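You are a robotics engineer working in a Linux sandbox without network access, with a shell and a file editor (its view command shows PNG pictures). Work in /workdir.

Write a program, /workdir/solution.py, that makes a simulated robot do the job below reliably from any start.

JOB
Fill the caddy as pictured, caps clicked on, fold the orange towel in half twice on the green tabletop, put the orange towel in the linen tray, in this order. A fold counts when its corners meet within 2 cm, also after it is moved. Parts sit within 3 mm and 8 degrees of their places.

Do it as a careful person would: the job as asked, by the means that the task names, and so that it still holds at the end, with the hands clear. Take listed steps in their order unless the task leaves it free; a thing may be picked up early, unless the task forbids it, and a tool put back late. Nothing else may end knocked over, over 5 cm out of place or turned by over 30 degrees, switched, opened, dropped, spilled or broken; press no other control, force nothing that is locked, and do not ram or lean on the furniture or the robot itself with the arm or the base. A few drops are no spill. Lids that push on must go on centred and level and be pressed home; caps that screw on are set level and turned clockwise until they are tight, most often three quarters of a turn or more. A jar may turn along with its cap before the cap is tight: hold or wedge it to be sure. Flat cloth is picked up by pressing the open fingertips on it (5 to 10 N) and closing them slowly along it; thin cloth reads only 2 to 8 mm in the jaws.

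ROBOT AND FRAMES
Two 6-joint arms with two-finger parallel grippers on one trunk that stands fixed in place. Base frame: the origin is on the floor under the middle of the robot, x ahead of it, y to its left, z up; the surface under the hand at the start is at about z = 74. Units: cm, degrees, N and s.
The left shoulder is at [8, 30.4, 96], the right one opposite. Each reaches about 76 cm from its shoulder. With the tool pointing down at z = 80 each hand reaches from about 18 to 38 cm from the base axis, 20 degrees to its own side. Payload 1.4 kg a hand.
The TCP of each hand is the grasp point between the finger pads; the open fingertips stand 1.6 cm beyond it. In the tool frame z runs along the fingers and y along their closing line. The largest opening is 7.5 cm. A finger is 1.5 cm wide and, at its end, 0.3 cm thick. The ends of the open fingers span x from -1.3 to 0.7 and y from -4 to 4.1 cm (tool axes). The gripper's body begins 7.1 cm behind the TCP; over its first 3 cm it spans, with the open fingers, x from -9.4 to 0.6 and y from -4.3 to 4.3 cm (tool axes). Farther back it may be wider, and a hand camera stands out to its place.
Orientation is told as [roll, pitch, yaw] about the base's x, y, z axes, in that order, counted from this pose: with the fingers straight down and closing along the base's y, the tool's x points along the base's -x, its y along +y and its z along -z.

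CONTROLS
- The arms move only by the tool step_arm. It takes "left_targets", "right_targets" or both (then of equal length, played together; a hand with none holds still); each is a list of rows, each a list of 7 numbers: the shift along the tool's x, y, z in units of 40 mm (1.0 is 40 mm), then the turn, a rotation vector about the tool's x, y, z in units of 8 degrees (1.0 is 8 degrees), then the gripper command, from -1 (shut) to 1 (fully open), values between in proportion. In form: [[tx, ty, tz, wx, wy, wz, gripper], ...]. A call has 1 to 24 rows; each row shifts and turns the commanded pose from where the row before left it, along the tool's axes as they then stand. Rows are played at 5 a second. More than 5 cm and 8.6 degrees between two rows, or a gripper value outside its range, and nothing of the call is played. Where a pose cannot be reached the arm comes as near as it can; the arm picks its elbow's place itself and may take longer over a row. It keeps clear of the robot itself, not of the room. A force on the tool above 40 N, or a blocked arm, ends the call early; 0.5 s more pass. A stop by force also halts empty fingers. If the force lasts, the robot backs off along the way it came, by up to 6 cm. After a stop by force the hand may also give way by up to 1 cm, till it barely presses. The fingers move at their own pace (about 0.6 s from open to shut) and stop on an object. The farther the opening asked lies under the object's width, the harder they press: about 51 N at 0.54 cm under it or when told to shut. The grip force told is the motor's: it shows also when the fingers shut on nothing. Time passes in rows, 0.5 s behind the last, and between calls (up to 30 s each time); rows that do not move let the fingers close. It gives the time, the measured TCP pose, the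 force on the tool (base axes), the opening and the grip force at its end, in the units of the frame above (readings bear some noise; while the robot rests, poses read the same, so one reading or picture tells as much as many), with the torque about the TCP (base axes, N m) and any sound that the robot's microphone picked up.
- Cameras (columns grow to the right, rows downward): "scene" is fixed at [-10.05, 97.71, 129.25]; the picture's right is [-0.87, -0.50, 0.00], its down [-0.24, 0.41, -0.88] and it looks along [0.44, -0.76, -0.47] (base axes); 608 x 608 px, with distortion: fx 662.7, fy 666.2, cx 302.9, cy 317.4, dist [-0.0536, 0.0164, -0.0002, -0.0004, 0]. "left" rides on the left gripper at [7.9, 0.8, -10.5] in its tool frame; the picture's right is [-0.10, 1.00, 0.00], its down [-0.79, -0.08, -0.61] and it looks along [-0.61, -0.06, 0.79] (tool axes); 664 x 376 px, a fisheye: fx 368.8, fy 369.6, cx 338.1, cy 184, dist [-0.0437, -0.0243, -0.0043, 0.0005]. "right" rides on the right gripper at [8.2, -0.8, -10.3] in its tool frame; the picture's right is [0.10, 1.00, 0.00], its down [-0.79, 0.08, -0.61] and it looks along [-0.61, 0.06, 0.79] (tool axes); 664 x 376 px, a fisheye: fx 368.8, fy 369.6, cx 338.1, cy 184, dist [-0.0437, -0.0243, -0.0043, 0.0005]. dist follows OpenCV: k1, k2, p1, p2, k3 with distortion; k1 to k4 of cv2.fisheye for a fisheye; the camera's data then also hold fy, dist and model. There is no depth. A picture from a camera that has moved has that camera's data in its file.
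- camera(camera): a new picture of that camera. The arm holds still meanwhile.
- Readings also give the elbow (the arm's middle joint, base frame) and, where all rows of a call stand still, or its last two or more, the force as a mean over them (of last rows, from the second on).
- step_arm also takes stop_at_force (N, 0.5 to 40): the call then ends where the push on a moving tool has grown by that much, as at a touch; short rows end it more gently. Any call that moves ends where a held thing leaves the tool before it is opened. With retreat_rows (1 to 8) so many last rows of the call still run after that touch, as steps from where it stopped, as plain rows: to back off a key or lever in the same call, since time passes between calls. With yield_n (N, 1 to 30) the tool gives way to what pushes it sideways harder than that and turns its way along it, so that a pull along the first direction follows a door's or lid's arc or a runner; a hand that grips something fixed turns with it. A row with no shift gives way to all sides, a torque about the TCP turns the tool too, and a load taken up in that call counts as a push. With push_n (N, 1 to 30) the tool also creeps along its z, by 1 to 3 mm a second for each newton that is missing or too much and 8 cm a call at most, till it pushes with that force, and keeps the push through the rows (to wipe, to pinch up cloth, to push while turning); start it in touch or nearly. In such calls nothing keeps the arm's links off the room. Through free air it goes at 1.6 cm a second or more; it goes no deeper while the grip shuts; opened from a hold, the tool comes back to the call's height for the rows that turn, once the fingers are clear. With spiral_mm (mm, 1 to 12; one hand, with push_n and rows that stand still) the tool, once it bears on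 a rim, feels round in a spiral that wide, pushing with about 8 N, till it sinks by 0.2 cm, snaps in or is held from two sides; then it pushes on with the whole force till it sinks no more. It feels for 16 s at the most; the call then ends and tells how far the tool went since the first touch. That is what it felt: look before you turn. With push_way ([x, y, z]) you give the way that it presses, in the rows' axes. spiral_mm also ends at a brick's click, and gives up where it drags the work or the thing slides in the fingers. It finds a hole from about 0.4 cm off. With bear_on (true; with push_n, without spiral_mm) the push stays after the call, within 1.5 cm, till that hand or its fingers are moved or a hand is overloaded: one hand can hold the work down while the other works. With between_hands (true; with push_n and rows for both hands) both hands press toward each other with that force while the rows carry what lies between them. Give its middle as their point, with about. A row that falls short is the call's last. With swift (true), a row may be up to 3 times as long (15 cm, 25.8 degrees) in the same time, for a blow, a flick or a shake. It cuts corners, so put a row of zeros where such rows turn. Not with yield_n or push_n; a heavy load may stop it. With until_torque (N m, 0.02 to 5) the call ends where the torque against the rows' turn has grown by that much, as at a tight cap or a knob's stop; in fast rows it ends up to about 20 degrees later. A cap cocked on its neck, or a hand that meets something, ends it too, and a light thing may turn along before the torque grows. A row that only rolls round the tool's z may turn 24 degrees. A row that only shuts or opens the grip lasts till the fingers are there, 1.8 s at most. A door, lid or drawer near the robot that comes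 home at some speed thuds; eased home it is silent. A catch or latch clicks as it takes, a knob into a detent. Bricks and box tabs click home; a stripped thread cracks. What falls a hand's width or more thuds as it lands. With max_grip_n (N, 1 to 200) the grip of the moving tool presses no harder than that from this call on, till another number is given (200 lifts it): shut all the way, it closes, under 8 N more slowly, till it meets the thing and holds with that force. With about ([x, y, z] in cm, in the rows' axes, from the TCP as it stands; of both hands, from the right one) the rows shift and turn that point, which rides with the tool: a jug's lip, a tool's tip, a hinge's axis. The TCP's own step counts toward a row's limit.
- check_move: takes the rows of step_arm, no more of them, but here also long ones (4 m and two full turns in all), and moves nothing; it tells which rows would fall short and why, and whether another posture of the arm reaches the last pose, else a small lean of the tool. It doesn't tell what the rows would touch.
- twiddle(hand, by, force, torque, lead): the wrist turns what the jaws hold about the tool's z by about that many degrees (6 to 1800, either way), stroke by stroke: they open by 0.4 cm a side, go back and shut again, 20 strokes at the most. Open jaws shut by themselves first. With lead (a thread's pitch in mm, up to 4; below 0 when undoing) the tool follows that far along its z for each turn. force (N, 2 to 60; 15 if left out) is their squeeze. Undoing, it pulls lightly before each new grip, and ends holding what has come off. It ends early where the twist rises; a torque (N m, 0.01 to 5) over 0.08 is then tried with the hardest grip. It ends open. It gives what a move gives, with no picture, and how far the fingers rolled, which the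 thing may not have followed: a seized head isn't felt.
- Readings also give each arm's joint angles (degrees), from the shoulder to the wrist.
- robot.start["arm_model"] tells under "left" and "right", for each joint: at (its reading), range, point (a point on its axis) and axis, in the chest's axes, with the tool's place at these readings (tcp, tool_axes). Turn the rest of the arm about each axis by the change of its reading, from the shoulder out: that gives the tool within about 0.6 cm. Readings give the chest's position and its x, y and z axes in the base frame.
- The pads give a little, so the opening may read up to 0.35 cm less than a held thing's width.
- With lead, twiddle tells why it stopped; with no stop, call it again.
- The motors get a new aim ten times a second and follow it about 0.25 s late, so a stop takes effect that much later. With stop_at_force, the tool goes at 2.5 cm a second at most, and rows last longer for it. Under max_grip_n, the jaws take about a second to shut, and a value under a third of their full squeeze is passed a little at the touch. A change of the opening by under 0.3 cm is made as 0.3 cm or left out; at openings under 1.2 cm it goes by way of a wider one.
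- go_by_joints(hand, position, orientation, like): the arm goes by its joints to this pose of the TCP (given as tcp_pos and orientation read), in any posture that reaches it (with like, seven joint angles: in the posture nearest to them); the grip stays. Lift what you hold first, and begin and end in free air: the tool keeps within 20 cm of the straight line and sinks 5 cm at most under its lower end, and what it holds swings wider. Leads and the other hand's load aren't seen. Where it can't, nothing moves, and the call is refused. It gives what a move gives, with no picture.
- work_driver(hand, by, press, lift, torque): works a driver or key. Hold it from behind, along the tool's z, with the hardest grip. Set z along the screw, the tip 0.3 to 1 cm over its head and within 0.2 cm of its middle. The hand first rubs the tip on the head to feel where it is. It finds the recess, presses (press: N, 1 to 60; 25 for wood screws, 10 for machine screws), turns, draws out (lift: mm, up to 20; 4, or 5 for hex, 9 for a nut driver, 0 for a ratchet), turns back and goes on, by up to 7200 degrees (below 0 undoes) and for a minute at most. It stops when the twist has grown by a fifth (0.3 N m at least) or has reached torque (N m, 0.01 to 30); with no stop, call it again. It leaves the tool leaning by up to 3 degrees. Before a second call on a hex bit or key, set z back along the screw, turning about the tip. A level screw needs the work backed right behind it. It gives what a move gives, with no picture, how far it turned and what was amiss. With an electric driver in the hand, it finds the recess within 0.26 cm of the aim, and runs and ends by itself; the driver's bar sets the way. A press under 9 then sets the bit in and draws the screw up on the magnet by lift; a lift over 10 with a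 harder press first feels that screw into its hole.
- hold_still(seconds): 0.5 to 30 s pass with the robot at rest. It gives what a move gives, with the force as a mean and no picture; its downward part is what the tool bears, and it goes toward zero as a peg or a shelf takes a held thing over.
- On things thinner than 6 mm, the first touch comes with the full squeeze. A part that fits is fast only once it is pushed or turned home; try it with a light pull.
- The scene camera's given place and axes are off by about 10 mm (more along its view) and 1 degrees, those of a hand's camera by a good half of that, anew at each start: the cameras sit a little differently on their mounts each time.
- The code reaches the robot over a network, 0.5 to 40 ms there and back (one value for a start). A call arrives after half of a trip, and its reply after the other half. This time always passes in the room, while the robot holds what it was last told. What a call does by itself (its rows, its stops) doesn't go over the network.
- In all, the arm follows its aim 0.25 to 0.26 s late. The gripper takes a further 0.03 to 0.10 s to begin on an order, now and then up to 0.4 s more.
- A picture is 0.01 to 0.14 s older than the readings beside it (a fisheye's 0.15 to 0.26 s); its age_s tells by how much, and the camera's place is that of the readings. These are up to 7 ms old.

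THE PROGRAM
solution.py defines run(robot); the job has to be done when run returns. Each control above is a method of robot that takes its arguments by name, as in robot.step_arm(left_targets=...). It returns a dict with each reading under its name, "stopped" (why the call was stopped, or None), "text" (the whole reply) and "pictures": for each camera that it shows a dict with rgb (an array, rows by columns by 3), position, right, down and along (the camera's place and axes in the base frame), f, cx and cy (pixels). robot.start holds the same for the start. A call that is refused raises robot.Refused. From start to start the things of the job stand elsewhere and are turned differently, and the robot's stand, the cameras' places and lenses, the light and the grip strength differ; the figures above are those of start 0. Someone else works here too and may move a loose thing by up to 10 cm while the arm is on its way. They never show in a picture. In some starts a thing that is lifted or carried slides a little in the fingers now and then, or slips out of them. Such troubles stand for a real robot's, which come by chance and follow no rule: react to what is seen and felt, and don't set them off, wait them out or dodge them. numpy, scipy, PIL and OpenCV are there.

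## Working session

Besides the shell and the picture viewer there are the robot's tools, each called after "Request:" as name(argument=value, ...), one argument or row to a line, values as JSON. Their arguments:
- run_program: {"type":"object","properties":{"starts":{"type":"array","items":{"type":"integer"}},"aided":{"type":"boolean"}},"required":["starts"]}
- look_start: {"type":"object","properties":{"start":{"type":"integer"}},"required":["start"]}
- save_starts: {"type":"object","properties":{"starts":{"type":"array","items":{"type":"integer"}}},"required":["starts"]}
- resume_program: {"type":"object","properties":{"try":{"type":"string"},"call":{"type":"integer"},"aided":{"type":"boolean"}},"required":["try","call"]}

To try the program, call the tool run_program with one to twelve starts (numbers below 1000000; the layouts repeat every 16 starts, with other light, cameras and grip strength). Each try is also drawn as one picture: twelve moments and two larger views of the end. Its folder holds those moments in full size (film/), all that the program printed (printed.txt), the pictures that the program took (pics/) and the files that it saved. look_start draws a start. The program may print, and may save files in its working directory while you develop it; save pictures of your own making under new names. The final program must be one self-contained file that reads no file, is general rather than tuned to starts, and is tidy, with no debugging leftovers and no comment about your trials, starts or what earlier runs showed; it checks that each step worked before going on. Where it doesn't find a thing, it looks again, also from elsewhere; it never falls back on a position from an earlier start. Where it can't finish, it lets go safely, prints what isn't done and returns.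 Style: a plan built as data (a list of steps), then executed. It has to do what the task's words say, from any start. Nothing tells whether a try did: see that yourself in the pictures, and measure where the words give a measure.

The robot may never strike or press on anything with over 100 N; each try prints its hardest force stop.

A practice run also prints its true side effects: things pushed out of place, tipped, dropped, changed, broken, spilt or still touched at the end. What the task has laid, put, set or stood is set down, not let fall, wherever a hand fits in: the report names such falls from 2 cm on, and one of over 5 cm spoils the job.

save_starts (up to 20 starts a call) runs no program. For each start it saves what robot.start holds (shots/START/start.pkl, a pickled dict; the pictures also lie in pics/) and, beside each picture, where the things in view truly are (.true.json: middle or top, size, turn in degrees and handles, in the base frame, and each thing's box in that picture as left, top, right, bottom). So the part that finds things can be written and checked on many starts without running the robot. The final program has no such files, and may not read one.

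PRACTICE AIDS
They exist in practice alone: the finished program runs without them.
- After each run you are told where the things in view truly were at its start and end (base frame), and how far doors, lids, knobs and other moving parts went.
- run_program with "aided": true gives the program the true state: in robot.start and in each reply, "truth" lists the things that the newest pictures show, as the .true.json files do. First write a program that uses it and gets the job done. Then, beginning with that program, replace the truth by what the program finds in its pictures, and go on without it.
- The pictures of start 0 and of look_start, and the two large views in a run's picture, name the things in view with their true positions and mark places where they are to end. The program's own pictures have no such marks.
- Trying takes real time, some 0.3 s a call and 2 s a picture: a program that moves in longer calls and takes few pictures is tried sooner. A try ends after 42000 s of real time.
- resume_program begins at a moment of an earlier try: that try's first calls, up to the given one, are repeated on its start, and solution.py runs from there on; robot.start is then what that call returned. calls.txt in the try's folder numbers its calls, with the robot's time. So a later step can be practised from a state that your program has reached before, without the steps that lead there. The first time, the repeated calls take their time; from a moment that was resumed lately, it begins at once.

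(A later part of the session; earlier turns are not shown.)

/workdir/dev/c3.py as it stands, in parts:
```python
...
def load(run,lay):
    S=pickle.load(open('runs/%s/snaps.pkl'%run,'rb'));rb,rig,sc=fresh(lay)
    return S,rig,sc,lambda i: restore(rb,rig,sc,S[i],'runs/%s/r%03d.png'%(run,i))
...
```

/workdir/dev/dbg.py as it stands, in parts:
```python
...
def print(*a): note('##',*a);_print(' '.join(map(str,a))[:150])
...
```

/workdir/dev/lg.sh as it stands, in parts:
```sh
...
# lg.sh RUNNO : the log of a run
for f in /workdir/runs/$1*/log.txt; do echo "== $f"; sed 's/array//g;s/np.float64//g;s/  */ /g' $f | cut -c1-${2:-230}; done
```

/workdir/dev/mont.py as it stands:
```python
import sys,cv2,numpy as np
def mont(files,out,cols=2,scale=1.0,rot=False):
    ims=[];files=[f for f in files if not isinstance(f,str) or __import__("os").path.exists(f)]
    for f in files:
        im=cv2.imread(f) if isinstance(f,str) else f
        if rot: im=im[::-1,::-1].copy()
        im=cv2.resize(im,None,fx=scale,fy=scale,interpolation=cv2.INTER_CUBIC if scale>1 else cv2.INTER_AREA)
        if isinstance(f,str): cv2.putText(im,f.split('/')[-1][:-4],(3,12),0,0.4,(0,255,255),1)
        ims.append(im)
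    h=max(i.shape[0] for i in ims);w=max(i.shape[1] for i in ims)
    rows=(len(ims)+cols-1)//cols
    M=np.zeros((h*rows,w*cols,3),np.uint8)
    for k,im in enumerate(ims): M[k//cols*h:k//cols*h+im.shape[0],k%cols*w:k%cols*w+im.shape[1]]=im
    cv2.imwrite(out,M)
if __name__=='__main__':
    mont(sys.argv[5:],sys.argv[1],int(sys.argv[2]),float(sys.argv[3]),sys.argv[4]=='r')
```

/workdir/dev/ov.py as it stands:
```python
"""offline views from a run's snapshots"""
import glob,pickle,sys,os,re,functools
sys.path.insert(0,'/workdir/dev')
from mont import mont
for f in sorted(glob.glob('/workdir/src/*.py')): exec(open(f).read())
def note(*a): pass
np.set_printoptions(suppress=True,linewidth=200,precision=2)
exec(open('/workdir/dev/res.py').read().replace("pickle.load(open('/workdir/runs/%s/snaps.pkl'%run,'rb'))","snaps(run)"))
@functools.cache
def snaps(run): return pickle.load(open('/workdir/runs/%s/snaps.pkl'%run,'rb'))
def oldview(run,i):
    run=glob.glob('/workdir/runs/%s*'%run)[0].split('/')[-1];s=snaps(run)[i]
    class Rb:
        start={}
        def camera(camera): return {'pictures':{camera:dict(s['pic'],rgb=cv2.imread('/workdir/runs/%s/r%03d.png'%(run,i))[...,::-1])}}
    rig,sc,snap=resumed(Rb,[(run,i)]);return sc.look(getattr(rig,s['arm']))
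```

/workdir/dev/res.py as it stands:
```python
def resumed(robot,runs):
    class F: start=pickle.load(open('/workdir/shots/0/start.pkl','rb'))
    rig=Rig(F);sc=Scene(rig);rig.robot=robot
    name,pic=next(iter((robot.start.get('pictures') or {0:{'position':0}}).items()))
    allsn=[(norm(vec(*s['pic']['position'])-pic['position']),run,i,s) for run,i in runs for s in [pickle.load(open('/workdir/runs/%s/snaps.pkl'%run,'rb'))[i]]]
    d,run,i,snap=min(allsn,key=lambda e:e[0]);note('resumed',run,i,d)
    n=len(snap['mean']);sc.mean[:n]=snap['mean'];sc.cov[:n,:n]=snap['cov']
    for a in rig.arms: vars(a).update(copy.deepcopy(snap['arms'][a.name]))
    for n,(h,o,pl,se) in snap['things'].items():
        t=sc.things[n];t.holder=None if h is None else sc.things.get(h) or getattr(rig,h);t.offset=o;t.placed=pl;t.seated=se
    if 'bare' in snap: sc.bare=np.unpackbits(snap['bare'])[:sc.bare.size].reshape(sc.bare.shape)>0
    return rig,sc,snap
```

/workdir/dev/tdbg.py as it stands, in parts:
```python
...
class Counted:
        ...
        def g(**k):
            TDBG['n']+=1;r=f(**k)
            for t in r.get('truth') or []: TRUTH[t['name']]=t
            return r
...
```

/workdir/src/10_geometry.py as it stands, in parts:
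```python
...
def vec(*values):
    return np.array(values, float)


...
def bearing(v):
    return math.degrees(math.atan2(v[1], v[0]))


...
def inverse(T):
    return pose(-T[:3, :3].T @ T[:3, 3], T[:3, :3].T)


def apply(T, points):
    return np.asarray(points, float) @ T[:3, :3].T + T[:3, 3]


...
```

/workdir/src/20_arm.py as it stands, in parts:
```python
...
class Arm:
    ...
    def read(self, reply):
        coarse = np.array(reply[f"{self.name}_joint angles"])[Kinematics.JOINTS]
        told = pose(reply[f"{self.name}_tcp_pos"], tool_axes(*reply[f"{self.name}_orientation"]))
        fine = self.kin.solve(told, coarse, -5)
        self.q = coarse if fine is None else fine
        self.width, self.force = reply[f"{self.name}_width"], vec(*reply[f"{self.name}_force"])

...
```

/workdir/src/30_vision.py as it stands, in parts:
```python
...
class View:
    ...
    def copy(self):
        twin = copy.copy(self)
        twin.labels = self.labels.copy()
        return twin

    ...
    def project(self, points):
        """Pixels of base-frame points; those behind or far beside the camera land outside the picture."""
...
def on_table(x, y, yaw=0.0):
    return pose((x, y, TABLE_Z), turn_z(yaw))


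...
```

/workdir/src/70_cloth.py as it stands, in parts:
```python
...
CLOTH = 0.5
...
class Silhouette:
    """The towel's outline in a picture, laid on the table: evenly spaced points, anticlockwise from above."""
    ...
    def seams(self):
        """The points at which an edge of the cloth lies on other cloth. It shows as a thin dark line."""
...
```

```bash
cd /workdir && cat src/20_arm.py
```

```text
# ---------------------------------------------------------------- arms

WIDEST = 7.5
PAD = vec(-0.12, 0.0, 0.9)
HAND_BODY = np.vstack([lattice((-10, 1), (-4.3, 4.3), (-6.8, -6.8)), lattice((-10, 1), (-4.3, 4.3), (-9, -9), 2.2),
                       lattice((-7, -1), (-2.9, 2.9), (-20, -11), 3), lattice((7.8, 10.6), (-2, 2), (-13, -10.2), 1.5),
                       lattice((0, 8), (-1, 1), (-12.5, -12.5), 2), lattice((-8, 1), (-6.2, 6.2), (-7.1, -7.1), 3.1)])


def from_trunk(points):
    """How far points keep from the platform and the columns that the arms stand on."""
    x, y, z = points[:, 0], np.abs(points[:, 1]), points[:, 2]
    platform = np.linalg.norm(np.maximum([x - 15.5, y - 45, z - 85], 0), axis=0)
    column = np.maximum(np.hypot(x - 7, y - 30.4) - 5.2, z - 104)
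    return min(platform.min(), column.min())


class Kinematics:
    """One arm's joints as the robot describes them."""

    JOINTS = [0, 1, 3, 4, 5, 6]
    STRAIGHTEST = 19.0

    def __init__(self, model, chest):
        self.zero = np.array(model["at"])[self.JOINTS]
        self.limits = np.array(model["range"], float)[self.JOINTS]
        self.limits[2, 0] = self.STRAIGHTEST
        self.points = np.array(model["point"])[self.JOINTS] + chest
        self.axes = unit(np.array(model["axis"])[self.JOINTS])
        self.tool = pose(np.array(model["tcp"]) + chest, squared(np.array(model["tool_axes"]).T))

    def chain(self, q):
        """The tool's pose, and each joint's point and axis."""
        R, t = np.eye(3), np.zeros(3)
        points, axes = np.empty((6, 3)), np.empty((6, 3))
        for i in range(6):
            points[i], axes[i] = R @ self.points[i] + t, R @ self.axes[i]
            R = R @ rot(self.axes[i] * math.radians(q[i] - self.zero[i]))
            t = points[i] - R @ self.points[i]
        return pose(t, R) @ self.tool, points, axes

    def forward(self, q):
        return self.chain(q)[0]

    def levers(self, q, point):
        """How a point riding with the tool moves, in cm for each radian of each joint."""
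        T, points, axes = self.chain(q)
        return cross(axes, apply(T, point) - points).T

    def weight_torques(self, q):
        """Roughly what the arm's own weight puts on each joint, in N m."""
        T, points, axes = self.chain(q)
        middles = np.array([points[0], (points[1] + points[2]) / 2, (points[2] + points[3]) / 2,
                            (points[3] + points[4]) / 2, points[5], apply(T, (-4, 0, -9))])
        weights = np.triu(np.tile(vec(0, 12, 10, 4.5, 4, 7), (6, 1)))
        arms = weights @ middles - weights.sum(axis=1, keepdims=True) * points
        return np.einsum("ij,ij->i", cross(arms, -UP), axes) / 100

    def solve(self, T, near, margin=0.0):
        """Joint angles for a tool pose, or None where it is out of reach."""
        low, high = self.limits[:, 0] + margin, self.limits[:, 1] - margin
        low[2] += 2 * margin
        q = np.clip(np.array(near, float), low, high)
        for _ in range(30):
            now, points, axes = self.chain(q)
            miss = np.r_[T[:3, 3] - now[:3, 3], 20 * cv2.Rodrigues(T[:3, :3] @ now[:3, :3].T)[0].ravel()]
            if norm(miss) < 0.004:
                return q
            J = np.vstack([cross(axes, now[:3, 3] - points).T, 20 * axes.T])
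            step = np.degrees(np.linalg.solve(J.T @ J + 0.3 * np.eye(6), J.T @ miss))
            moved = np.clip(q + step * min(1.0, 30 / np.abs(step).max()), low, high)
            if np.abs(moved - q).max() < 1e-3 + 0.05 * min(np.abs(step).max(), 30):
                break
            q = moved
        return None


class Arm:
    """An arm's readings and commands, and how its true pose differs from them.

    errors holds the camera's slip on its mount (6), the joints' offsets (6), their flex under
    weight (3) and further offsets that hold only near the present posture (6).
    """

    ERRORS = np.r_[np.zeros(12), 0.04, 0.06, 0.45, np.zeros(6)]
    SPREADS = vec(0.6, 0.5, 0.6, 0.6, 0.6, 0.6, 0.7, 1.2, 1.2, 2.2, 2.2, 2.2, 0.06, 0.1, 0.25,
                  0.15, 0.15, 0.2, 0.4, 0.4, 0.4)
    SLACK = vec(0.14, 0.08, 0.05, 0, 0.03, 0)
    STIFFNESS = vec(80, 80, 80, 10.5, 10.5, 10.5)
    WORTH_TURNING = vec(0.5, 1.3, 0.9, 0.5, 0.12, 1.5)

    def __init__(self, name, start):
        self.name, self.side = name, 1 if name == "left" else -1
        self.kin = Kinematics(start["arm_model"][name], vec(*start["chest position"]))
        self.errors = self.ERRORS.copy()
        self.lag = np.outer([-1, 0, 1], [0.2, 0.8, 0.55, 0.45, 0.3, 0.35])
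        self.read(start)
        self.mount = inverse(self.kin.forward(self.q)) @ camera_pose(start["pictures"][name])
        self.opening, self.travelled, self.adrift = WIDEST, 0.0, True
        self.restart(self.q)

    def restart(self, aim):
        self.aim, self.goal = aim.copy(), aim.copy()
        self.way, self.lead, self.push = np.zeros(6, int), np.zeros(6), np.zeros(3)

    def read(self, reply):
        coarse = np.array(reply[f"{self.name}_joint angles"])[Kinematics.JOINTS]
        told = pose(reply[f"{self.name}_tcp_pos"], tool_axes(*reply[f"{self.name}_orientation"]))
        fine = self.kin.solve(told, coarse, -5)
        self.q = coarse if fine is None else fine
        self.width, self.force = reply[f"{self.name}_width"], vec(*reply[f"{self.name}_force"])

    def bend(self, q, errors):
        return errors[6:12] + errors[15:] + np.r_[0, errors[12:15], errors[14], 0] * self.kin.weight_torques(q)

    def pose_at(self, q, errors=None):
        return self.kin.forward(q + self.bend(q, self.errors if errors is None else errors))

    def pose(self, errors=None):
        """Where the tool truly is."""
        return self.pose_at(self.here, errors)

    @property
    def here(self):
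        return self.q - self.SLACK * self.way

    def camera(self, errors=None):
        errors = self.errors if errors is None else errors
        return self.pose(errors) @ nudged(np.eye(4), np.r_[errors[:3], np.radians(errors[3:6])]) @ self.mount

    def joints_for(self, T, near=None, margin=0.0):
        """The readings at which the tool is truly at T, or None."""
        if near is None:
            turn = bearing(T[:3, 3] - self.kin.points[0])
            lean = math.atan2(T[:3, 2] @ heading(turn), -T[2, 2])
            yaw = bearing(-rot(lean * cross(UP, heading(turn))) @ T[:3, 0])
            near = vec(-self.side * turn, 20, 85, 70 - math.degrees(lean), 90, self.side * wrap(yaw - turn))
        true = self.kin.solve(T, near, -5)
        if true is None:
            return None
        q = true - self.bend(true - self.bend(true, self.errors), self.errors)
        inside = (q >= self.kin.limits[:, 0] + margin).all() and (q <= self.kin.limits[:, 1] - margin).all()
        return q if inside and q[2] >= Kinematics.STRAIGHTEST + 4 * margin else None

    def reaches(self, *poses, margin=2.5):
        for T in poses:
            q = self.joints_for(T, margin=margin)
            if q is None or from_trunk(apply(self.kin.forward(q), HAND_BODY)) < 0.5:
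                return False
        return True

    def along(self, poses, start=None):
        """Joint angles for a run of poses."""
        path = [self.here if start is None else start]
        for T in poses:
            path.append(self.joints_for(T, path[-1], -1.0))
            if path[-1] is None:
                raise Trouble(f"the {self.name} hand cannot reach {T[:3, 3].round(1)}")
        return path[1:]

    def line(self, T, step=3.0, start=None):
        """A straight path to T, from here or from the end of another path."""
        first = self.pose() if start is None else self.pose_at(start)
        count = steps_between(first, T, step)
        return self.along([blend(first, T, (i + 1) / count) for i in range(count)], start)

    def swing(self, T, start=None):
        """A path to T on which all joints turn evenly."""
        start = self.here if start is None else start
        end = self.joints_for(T)
        if end is None:
            raise Trouble(f"the {self.name} hand cannot reach {T[:3, 3].round(1)}")
        count = max(steps_between(self.pose_at(start), T, 3.6), math.ceil(np.abs(end - start).max() / 9))
        return [start + (end - start) * (i + 1) / count for i in range(count)]

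    def creep(self, T, point, step):
        """A short path that brings a point of the tool to its place at T.

        A joint that turns back jumps, so none does for a small gain: the tool leans a little instead.
        """
        start, goal = self.here, self.along([T])[0]
        need = goal - start
        held = (need * self.way < 0) & (np.abs(need) < self.WORTH_TURNING)
        low, high = np.where(held & (self.way > 0), -1e-4, -60.0), np.where(held & (self.way < 0), 1e-4, 60.0)
        _, _, axes = self.kin.chain(goal)
        J = np.vstack([self.kin.levers(goal, point) * [[1], [1], [0.6]], 3.0 * axes.T])
        change = lsq_linear(J, J @ need, (low, high)).x
        change[(change * self.way < 0) & (np.abs(change) < 0.12)] = 0
        count = steps_between(self.pose(), T, step)
        return [start + change * (i + 1) / count for i in range(count)]

    def aims(self, path, push):
        """Where to aim the joints along a path: ahead by their friction, and by their spring for a push."""
        aims, before, aim = [], self.here, self.aim
        for q, pushing in zip(path, np.linspace(self.push, push, len(path) + 1)[1:]):
            moving = np.abs(q - before) > 0.025
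            way = np.where(moving, np.sign(q - before), self.way).astype(int)
            self.lead = np.where(way == self.way, self.lead, self.lag[way + 1, range(6)])
            spring = np.degrees(pushing @ self.kin.levers(q, PAD) / 100 / self.STIFFNESS)
            wanted = q + self.SLACK * way + self.lead + spring
            aim = wanted if pushing.any() or self.push.any() else np.where(moving, wanted, aim)
            aims.append(np.clip(aim, self.kin.limits[:, 0] + 0.3, self.kin.limits[:, 1] - 0.3))
            self.way, self.push, self.goal, before = way, pushing, q, np.where(moving, q, before)
        return aims

    def astray(self):
        """Whether the tool stands far from where it was sent."""
        gap = difference(self.kin.forward(self.goal), self.kin.forward(self.q))
        return norm(gap[:3]) > 4.0 or math.degrees(norm(gap[3:])) > 14

    def rows_needed(self, old, new):
        for parts in itertools.count(1):
            poses = [self.kin.forward(q) for q in np.linspace(old, new, parts + 1)]
            gaps = [difference(b, a) for a, b in zip(poses, poses[1:])]
            if all(norm(gap[:3]) < 4.6 and math.degrees(norm(gap[3:])) < 8.0 for gap in gaps):
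                return parts

    def row(self, aim, opening):
        step = difference(inverse(self.kin.forward(self.aim)) @ self.kin.forward(aim), np.eye(4))
        self.aim, self.opening = aim, opening
        return np.r_[step[:3] / 4, np.degrees(step[3:]) / 8, np.clip(2 * opening / WIDEST - 1, -1, 1)].tolist()

    def learn_lag(self, moved):
        """Note how far each joint has stayed behind its aim."""
        seen, usual = self.aim - self.q, self.lag[self.way + 1, range(6)]
        self.lead = np.clip(seen, usual - 0.9, usual + 0.9)
        for joint in np.flatnonzero((np.abs(moved) > 1.5) & (self.way != 0)):
            self.lag[self.way[joint] + 1, joint] += 0.12 * (self.lead[joint] - usual[joint])


class Rig:
    """Moves the robot."""

    def __init__(self, robot):
        self.robot, self.heard = robot, ""
        self.arms = self.left, self.right = [Arm(name, robot.start) for name in HANDS]

    def take(self, reply):
        self.heard += str(reply.get("heard") or "")
        for arm in self.arms:
            before = arm.q
            arm.read(reply)
            arm.travelled += norm(arm.q - before)

    def settle(self, arm):
        """In free air, give an arm whose aim is unknown a known one again, about where it stands."""
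        for shift in ((0, 0, 0), (0, 0, 2), (-3, 0, 0), (2, 0, -1)):
            T = shifted(arm.kin.forward(arm.q), shift)
            aim = arm.kin.solve(T, arm.q, 0.3)
            if aim is None or not arm.adrift:
                continue
            try:
                reply = self.robot.go_by_joints(hand=arm.name, position=T[:3, 3].tolist(),
                                                orientation=tool_angles(T[:3, :3]).tolist(),
                                                like=np.insert(aim, 2, 0.0).tolist())
            except self.robot.Refused:
                note("refused", __import__("sys").exc_info()[1])
                continue
            self.take(reply)
            arm.adrift = bool(reply["stopped"])
            arm.restart(arm.q if arm.adrift else aim)

    def send(self, rows, **options):
        """Play each arm's rows. After an early stop the arms are aimed at where they stand."""
        count = len(next(iter(rows.values())))
        for first in range(0, count, 24):
            reply = self.robot.step_arm(**{f"{arm.name}_targets": rows[arm][first:first + 24] for arm in rows}, **options)
            self.take(reply)
            astray = "out of reach" in reply["text"] or (first + 24 >= count and any(arm.astray() for arm in rows))
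            if astray:  #D
                note("ASTRAY", [line for line in reply["text"].splitlines() if "reach" in line], [arm.aim - arm.q for arm in rows])
            if reply["stopped"] or astray:
                for arm in rows:
                    arm.restart(arm.q)
                    arm.adrift = True
                raise Stopped(reply["stopped"] or "the arm did not follow")

    def play(self, paths, opening=None, push=(0, 0, 0), rest=0, **options):
        """Run the arms along their paths, while the jaws go to an opening and the push grows to a force."""
        count = max(len(path) for path in paths.values())
        began = {arm: arm.q for arm in paths}
        plans = {}
        for arm, path in paths.items():
            aims = arm.aims(list(path) + [path[-1]] * (count - len(path)), vec(*push))
            openings = np.linspace(arm.opening, arm.opening if opening is None else opening, count + 1)[1:]
            plans[arm] = list(zip(aims, openings))
        rows = {arm: [] for arm in paths}
        for i in range(count + rest):
            steps = {arm: (arm.aim, *plan[min(i, count - 1)]) for arm, plan in plans.items()}
            parts = max(arm.rows_needed(old, aim) for arm, (old, aim, _) in steps.items())
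            for arm, (old, aim, width) in steps.items():
                rows[arm] += [arm.row(old + (aim - old) * (k + 1) / parts, width) for k in range(parts)]
        self.send(rows, **options)
        for arm in paths:
            if not arm.push.any():
                arm.learn_lag(arm.q - began[arm])

    def move(self, arm, T, step=3.0, **options):
        self.play({arm: arm.line(T, step)}, **options)

    def set_jaws(self, arms, opening, rows=1, rest=1, **options):
        """Open or shut the jaws with the aims left as they are."""
        widths = {arm: [*np.linspace(arm.opening, opening, rows + 1)[1:], *[opening] * rest] for arm in arms}
        try:
            self.send({arm: [arm.row(arm.aim, width) for width in widths[arm]] for arm in arms}, **options)
        except Stopped:
            if opening == 0 or any(abs(arm.width - opening) > 0.6 for arm in arms):
                raise

    def creep(self, arm, T, point=PAD, step=0.4, **options):
        self.play({arm: arm.creep(T, point, step)}, **options)

    def trim(self, arm, T, point=PAD, within=0.1, tries=2):
        """Work off what friction has left of the way to T."""
        for _ in range(tries):
            if norm((apply(T, point) - apply(arm.pose(), point)) * (1, 1, 0.4)) > within:
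                self.creep(arm, T, point)

    def rise(self, arm, level):
        """Lift the hand to a level, straight up at first."""
        now = arm.pose()
        if now[2, 3] < level - 0.5:
            path = arm.line(self.raised(arm, now, min(level, now[2, 3] + 5)), 2.0)
            self.play({arm: path + arm.line(self.raised(arm, now, level), 3.0, path[-1])})
        self.settle(arm)

    def travel(self, arm, T, level=90.0, opening=None, rest=2):
        """Go to T with the TCP no lower than the level on the way across."""
        if arm.adrift:
            self.rise(arm, level)
        now, path = arm.pose(), []
        if now[2, 3] < level - 0.5:
            path = arm.line(self.raised(arm, now, level))
        over = self.raised(arm, T, level)
        path += arm.swing(over, path[-1] if path else None)
        if over[2, 3] > T[2, 3]:
            path += arm.line(T, 2.5, path[-1])
        self.play({arm: path}, opening, rest=rest)

    @staticmethod
    def raised(arm, T, level):
        """A pose that the arm reaches straight above T, drawn in and leant if need be."""
        high = shifted(T, max(0.0, level - T[2, 3]) * UP)
        outward = unit((T[:3, 3] - arm.kin.points[0]) * (1, 1, 0))
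        for lean in range(0, 40, 4):
            leant = nudged(high, np.r_[0, 0, 0, math.radians(lean) * cross(outward, UP)])
            if arm.reaches(leant, margin=2.0):
                return leant
        return high
```

```bash
cd /workdir && cat > dev/k5.py <<'E'
exec(open('/workdir/dev/ov.py').read())
import matplotlib
E
cat > dev/k5.py <<'E'
exec(open('/workdir/dev/ov.py').read())
ims=[]
for run,k,p,al in (('088_start72',133,(34.64,19.27),(-.11,.99)),('088_start72',327,(36.46,20.32),(-.1,.99)),('088_start75',176,(38.85,14.42),(0,1)),('088_start72',266,(38.19,-29.3),(.05,-1))):
    v=oldview(run,k);s=Silhouette(v,3.4*CLOTH);g=on_table(*p,bearing(vec(*al,0)));side=np.sign(g[0,1])
    x,y,_=(apply(inverse(g),s.seams())*(1,side,1)+(0,7.5,0)).T
    print(run,k,[(yy,round(-x[(abs(y-yy)<.5)&(x>-15)].min(initial=0),1)) for yy in range(4,15)])
    im=cv2.imread('runs/%s/r%03d.png'%(run,k))
    for u in v.project(s.seams()): cv2.circle(im,tuple(u.round().astype(int)),1,(255,0,0),-1)
    ims.append(im[::-1,::-1].copy())
mont(ims,'v/m.png',2,1.0)
E
python3 dev/k5.py | sed 's/np.float64//g'; sed -n '/\[288 c1312\]/,/\[303 c1375\]/p' runs/088_start72/log.txt | cut -c1-260; sed -n 1308,1322p runs/088_start72/calls.txt | cut -c1-250
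```

```text
088_start72 133 [(4, (-0.0)), (5, (-0.0)), (6, (-0.0)), (7, (-0.0)), (8, (3.1)), (9, (2.8)), (10, (2.6)), (11, (2.4)), (12, (-0.0)), (13, (-0.0)), (14, (-0.0))]
088_start72 327 [(4, (-0.0)), (5, (-0.0)), (6, (-0.0)), (7, (-0.0)), (8, (-0.0)), (9, (-0.0)), (10, (-0.0)), (11, (-0.0)), (12, (-0.0)), (13, (-0.0)), (14, (-0.0))]
088_start75 176 [(4, (-0.0)), (5, (-0.0)), (6, (1.7)), (7, (1.8)), (8, (1.9)), (9, (1.8)), (10, (1.6)), (11, (1.7)), (12, (1.7)), (13, (1.6)), (14, (-0.0))]
088_start72 266 [(4, (-0.0)), (5, (-0.0)), (6, (-0.0)), (7, (-0.0)), (8, (-0.0)), (9, (0.9)), (10, (0.8)), (11, (0.9)), (12, (1.0)), (13, (0.8)), (14, (-0.0))]
  [288 c1312] corners left [41.  9.] [([45.5, 12.7], 0.87, -25, 3), ([47.9, 16.0], 0.99, -46, 4)]
  [288 c1312] s71 one hand MAX 8.9 29.9 5.0 118.6 | 38.7 6.0 84.7 | 31.8 7.2 87.6 | 32.5 2.5 126.6 sides 35.0 7.6 39.3 8.8 open 0.09 L 29.7 43.9 97.5 7.5 R 32.9 6.7 132.9 0.4
  [288 c1312] ASTRAY ["right hand out of reach, approached as far as the arm can: row 1 (row 1: the arm can't take that pose from this posture; short by 0.6 cm and 2.0 degrees)"] [array([-84.82,  -7.24, 103.62, -23.73,   0.03, -85.45])]
  [288 c1312] ## spread the towel: the arm did not follow
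  [288 c1312] send:414 < play:431 < steer:1908 < carry:2178 < trail:2225 < spread:2298 < attempt:2538
  [288 c1312] STEP spread the towel
  [292 c1333] corners left [ 56.  -19.5] []
  [293 c1335] pinched left [ 48.69 -16.26] -40 -35 0.4
  [293 c1335] s72 one hand MAX 10.8 35.8 -12.8 106.7 | 36.3 -2.0 104.9 | 34.5 -5.8 106.6 | 37.2 -12.7 106.7 sides 11.0 4.5 7.4 1.4 open 0.13 L 35.2 -5.2 132.2 0.4 R 28.3 -41.9 97.4 7.5
  [293 c1335] trailed 32.1 31.7 74.3 | 36.7 42.1 74.2 | 34.6 39.2 74.3 | 28.6 31.7 74.3 sides 11.4 3.6 9.6 3.5 open 0.24 L 33.1 48.8 82.9 0.4 R 28.3 -41.9 97.4 7.5
  [295 c1348] ## spread the towel: the right hand gets no hold of the towel
  [295 c1348] take_end:2166 < take_tail:2256 < spread:2299 < attempt:2538
  [295 c1348] STEP spread the towel
  [299 c1363] corners left [37.5 27. ] [([36.2, 26.9], 0.39, -82, 99)]
  [299 c1363] ## spread the towel: the left hand cannot reach [35.2 28.3 79.7]
  [299 c1363] leant_out:1873 < steer:1889 < hover:1937 < take_corner:2137 < take_first:2283 < spread:2293 < attempt:2538
  [299 c1363] STEP spread the towel
  [303 c1375] corners left [37.5 26. ] [([36.2, 26.9], 0.44, -82, 99)]
1308 2258.2 s step_arm
1309 2261.2 s step_arm
1310 2261.2 s camera
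1311 2263.0 s step_arm
1312 2263.0 s camera
1313 2266.4 s step_arm
1314 2272.1 s step_arm
1315 2275.4 s step_arm
1316 2275.4 s camera
1317 2276.5 s step_arm
1318 2277.7 s step_arm
1319 2278.4 s go_by_joints
1320 2284.0 s step_arm
1321 2286.5 s step_arm
1322 2292.6 s step_arm
```

View /workdir/v/m.png

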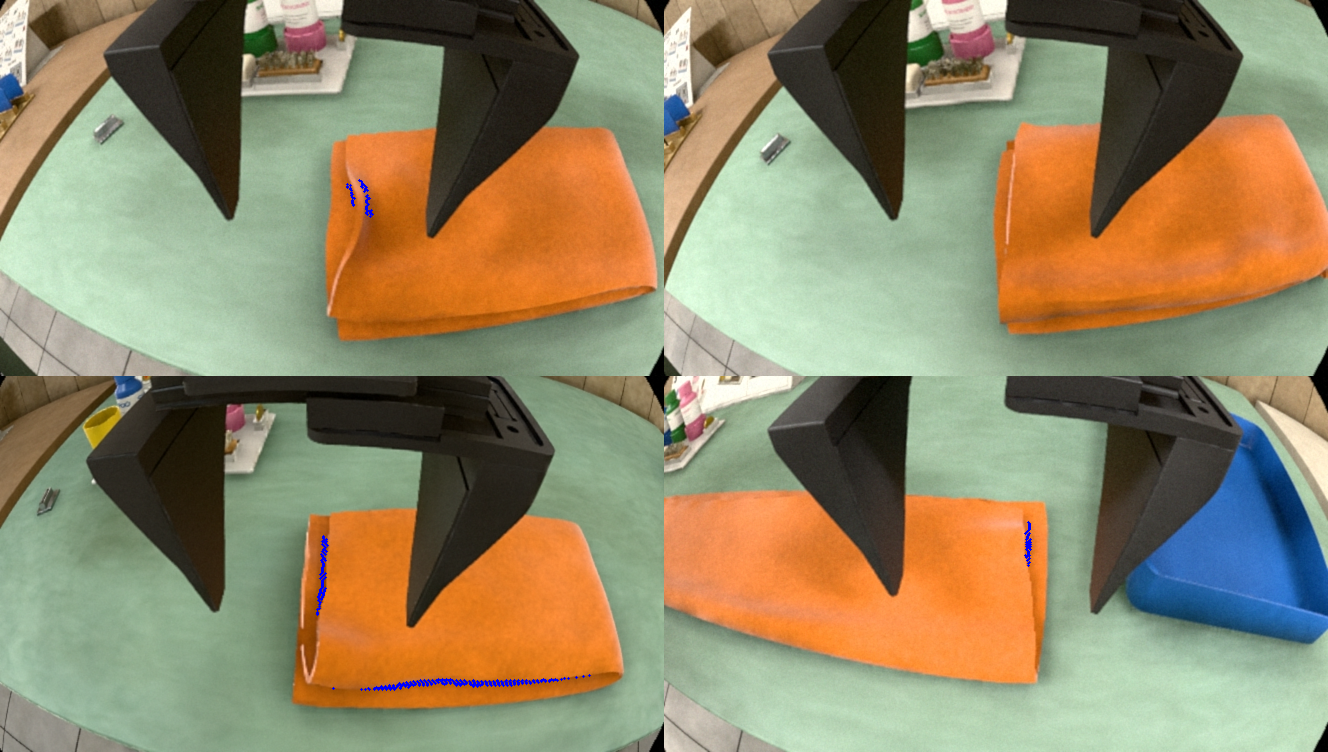

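```bash
cd /workdir && cat dev/res.py; sed -n 1,80p dev/dbg.py; grep -n "def park" -A16 src/50_reach.py; python3 - <<'E'
import pickle,numpy as np
np.set_printoptions(suppress=True,linewidth=200,precision=1)
S=pickle.load(open('runs/088_start72/snaps.pkl','rb'))
print(S[0].keys())
E
```

```text
def resumed(robot,runs):
    class F: start=pickle.load(open('/workdir/shots/0/start.pkl','rb'))
    rig=Rig(F);sc=Scene(rig);rig.robot=robot
    name,pic=next(iter((robot.start.get('pictures') or {0:{'position':0}}).items()))
    allsn=[(norm(vec(*s['pic']['position'])-pic['position']),run,i,s) for run,i in runs for s in [pickle.load(open('/workdir/runs/%s/snaps.pkl'%run,'rb'))[i]]]
    d,run,i,snap=min(allsn,key=lambda e:e[0]);note('resumed',run,i,d)
    n=len(snap['mean']);sc.mean[:n]=snap['mean'];sc.cov[:n,:n]=snap['cov']
    for a in rig.arms: vars(a).update(copy.deepcopy(snap['arms'][a.name]))
    for n,(h,o,pl,se) in snap['things'].items():
        t=sc.things[n];t.holder=None if h is None else sc.things.get(h) or getattr(rig,h);t.offset=o;t.placed=pl;t.seated=se
    if 'bare' in snap: sc.bare=np.unpackbits(snap['bare'])[:sc.bare.size].reshape(sc.bare.shape)>0
    return rig,sc,snap
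import time,pickle
np.set_printoptions(suppress=True,linewidth=250,precision=2)
NAMES={'caddy':'shower caddy','blue bottle':'shampoo bottle','green bottle':'shower gel bottle','pink bottle':'conditioner bottle','mug':'tooth mug','blue cap':'blue bottle cap','green cap':'green bottle cap','pink cap':'pink bottle cap','soap':'guest soap','brush':'small nail brush','coin holder':'token holder','coin':'shower coin'}
TRUTH={};SNAPS=[];KEYS=set()
_print=print;LOG=open('log.txt','w')
def note(*a): _print('  [%d]'%(len(SNAPS)-1),*a,file=LOG,flush=True)
def print(*a): note('##',*a);_print(' '.join(map(str,a))[:150])
def snapshot(sc):
    return dict(bare=np.packbits(sc.bare),mean=sc.mean.copy(),cov=sc.cov.copy(),arms={a.name:{k:copy.deepcopy(v) for k,v in vars(a).items() if k not in('errors','index','kin')} for a in sc.rig.arms},
        things={n:(t.holder.name if t.holder else None,t.offset,t.placed,t.seated) for n,t in sc.things.items()})
_look=Scene.look
def _look2(self,arm):
    rb=self.rig.robot;snap=snapshot(self);snap['arm']=arm.name
    class P:
        def camera(s,camera):
            p=rb.camera(camera=camera);snap['truth']=p.get('truth',[]);snap['pic']={k:v for k,v in p['pictures'][camera].items() if k!='rgb'};return p
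    self.rig.robot=P()
    try: v=_look(self,arm)
    finally: self.rig.robot=rb
    for t in snap['truth']: TRUTH[t['name']]=t
    v.number=len(SNAPS);SNAPS.append(snap);cv2.imwrite('r%03d.png'%v.number,v.rgb[...,::-1].astype(np.uint8));return v
Scene.look=_look2
_update=Scene.update
def _update2(self,view,wanted=None):
    seen=_update(self,view,wanted)
    im=np.ascontiguousarray(view.rgb[...,::-1].astype(np.uint8))
    for t in self.things.values():
        if t.found:
            for x in outline(view,t.shape,t.pose(),self.around(view,t))[1]: cv2.circle(im,tuple(np.rint(x*16).astype(int)),10,(0,0,255) if t in seen else (255,255,0),-1,cv2.LINE_AA,4)
    cv2.imwrite('o%03d.jpg'%view.number,im[::-1,::-1])
    return seen
Scene.update=_update2
_take=Rig.take
def _take2(self,reply):
    new=[k for k in reply if not k.startswith(('left','right','chest')) and k not in('stopped','text','t','pictures','truth','stops so far')]
    if new: note('REPLY t',reply.get('t'),{k:reply[k] for k in new})
    _take(self,reply)
Rig.take=_take2
def tru(n): return np.array(TRUTH[NAMES[n]]['centre']) if NAMES[n] in TRUTH else np.zeros(3)
def dump(): pickle.dump(SNAPS,open('snaps.pkl','wb'))
dict_keys(['bare', 'mean', 'cov', 'arms', 'things', 'call', 'state', 'arm', 'truth', 'pic'])
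```

```bash
cd /workdir && grep -n "def park" -A16 src/*.py | cut -d- -f3-; python3 - <<'E'
exec(open('/workdir/dev/ov.py').read())
np.set_printoptions(suppress=True,linewidth=200,precision=1)
for run in ('088_start72',):
  S=snaps(run)
  for i in list(range(5,len(S),14)):
    s=S[i];o=[i,s['call']]
    for n in ('left','right'):
        a=s['arms'][n];o+=[n[0],(a['lag'][0]+a['lag'][2])/2]
    print(*o)
E
```

```text
src/60_parts.py:22:def park(rig, arm):
    place = station(*PARK[arm.name])
    if arm.adrift or arm.opening < WIDEST or norm(difference(arm.pose(), place)[:3]) > 2:
        rig.travel(arm, place, 93.0, WIDEST)


def clicked(sounds):
    return "snap" in sounds or "click" in sounds


class Filler:
    """Takes the loose parts with the left hand and seats them."""

    def __init__(self, rig, scene):
        self.rig, self.scene, self.arm = rig, scene, rig.left
        self.seat = self.thing = self.base = self.hold = self.home = self.holder_was = None

5 15 l [-0.1 -0.  -0.  -0.   0.  -0.1] r [ 0.  0.  0. -0. -0.  0.]
19 58 l [-0.  -0.1 -0.1 -0.1  0.  -0. ] r [ 0.  0.  0. -0. -0.  0.]
33 93 l [ 0.  -0.1 -0.1 -0.1  0.  -0. ] r [ 0.  0.  0. -0. -0.  0.]
47 141 l [ 0.1  0.  -0.1 -0.1  0.1  0.1] r [ 0.  0.  0. -0. -0.  0.]
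61 184 l [ 0.1 -0.   0.1 -0.3  0.1  0.1] r [ 0.  0.  0. -0. -0.  0.]
75 220 l [ 0.1 -0.   0.1 -0.2  0.1  0.1] r [ 0.  0.  0. -0. -0.  0.]
89 257 l [ 0.1  0.1 -0.2 -0.   0.1  0. ] r [ 0.  0.  0. -0. -0.  0.]
103 295 l [ 0.   0.1 -0.2  0.   0.1 -0. ] r [ 0.   0.1 -0.2 -0.  -0.   0. ]
117 371 l [-0.   0.3 -0.3  0.1  0.2 -0.1] r [-0.2  0.1 -0.2  0.   0.2 -0.4]
131 445 l [-0.1  0.2 -0.  -0.   0.3 -0.1] r [-0.5  0.1 -0.2 -0.2  0.2 -0.3]
145 515 l [-0.1  0.1  0.4 -0.2  0.2  0. ] r [-0.5 -0.   0.3 -0.5  0.1 -0.2]
159 610 l [-0.3 -0.   0.5 -0.2  0.2 -0.6] r [-0.4  0.4  0.1 -0.6  0.2 -0.4]
173 673 l [-0.4  0.2  0.5 -0.4  0.1 -0.6] r [-0.4  0.4 -0.  -0.7  0.2 -0.1]
187 754 l [-0.4  0.3  0.3 -0.2  0.2 -0.7] r [-0.3  0.4  0.3 -0.8  0.1 -0.2]
201 846 l [-0.5  0.5  0.2 -0.1  0.2 -0.9] r [-0.4  0.5  0.4 -1.   0.2 -0.1]
215 932 l [-0.6  0.3  0.4 -0.4  0.3 -0.9] r [-0.4  0.6  0.4 -1.3  0.5  0. ]
229 993 l [-0.7  0.2  0.6 -0.4  0.2 -1.1] r [-0.5  0.8  0.1 -1.   0.5 -0.2]
243 1080 l [-0.7  0.   0.8 -0.6  0.2 -0.8] r [-0.6  0.9 -0.2 -0.8  0.5 -0.5]
257 1169 l [-0.6 -0.1  1.2 -0.9  0.2 -1. ] r [-0.7  1.1 -0.3 -1.   0.6 -0.4]
271 1220 l [-0.7 -0.1  1.1 -0.9  0.2 -1. ] r [-0.7  0.9 -0.2 -1.1  0.5 -0.4]
285 1300 l [-0.8 -0.4  1.4 -1.   0.1 -1.2] r [-0.8  0.9 -0.1 -1.   0.4 -0.8]
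299 1363 l [-0.7 -0.4  1.4 -1.2  0.1 -1.1] r [-0.4  0.6 -0.2 -0.6  0.3 -0.5]
313 1427 l [-1.  -0.4  1.4 -1.1  0.1 -1.6] r [-0.4  0.2  0.1 -0.6  0.2 -0.3]
327 1504 l [-1.  -0.3  1.6 -1.1  0.2 -1.6] r [-0.2  0.   0.1 -0.5  0.2  0.1]
341 1564 l [-0.8 -0.2  1.2 -0.8  0.2 -1.4] r [-0.1  0.   0.1 -0.4  0.1  0.2]
```

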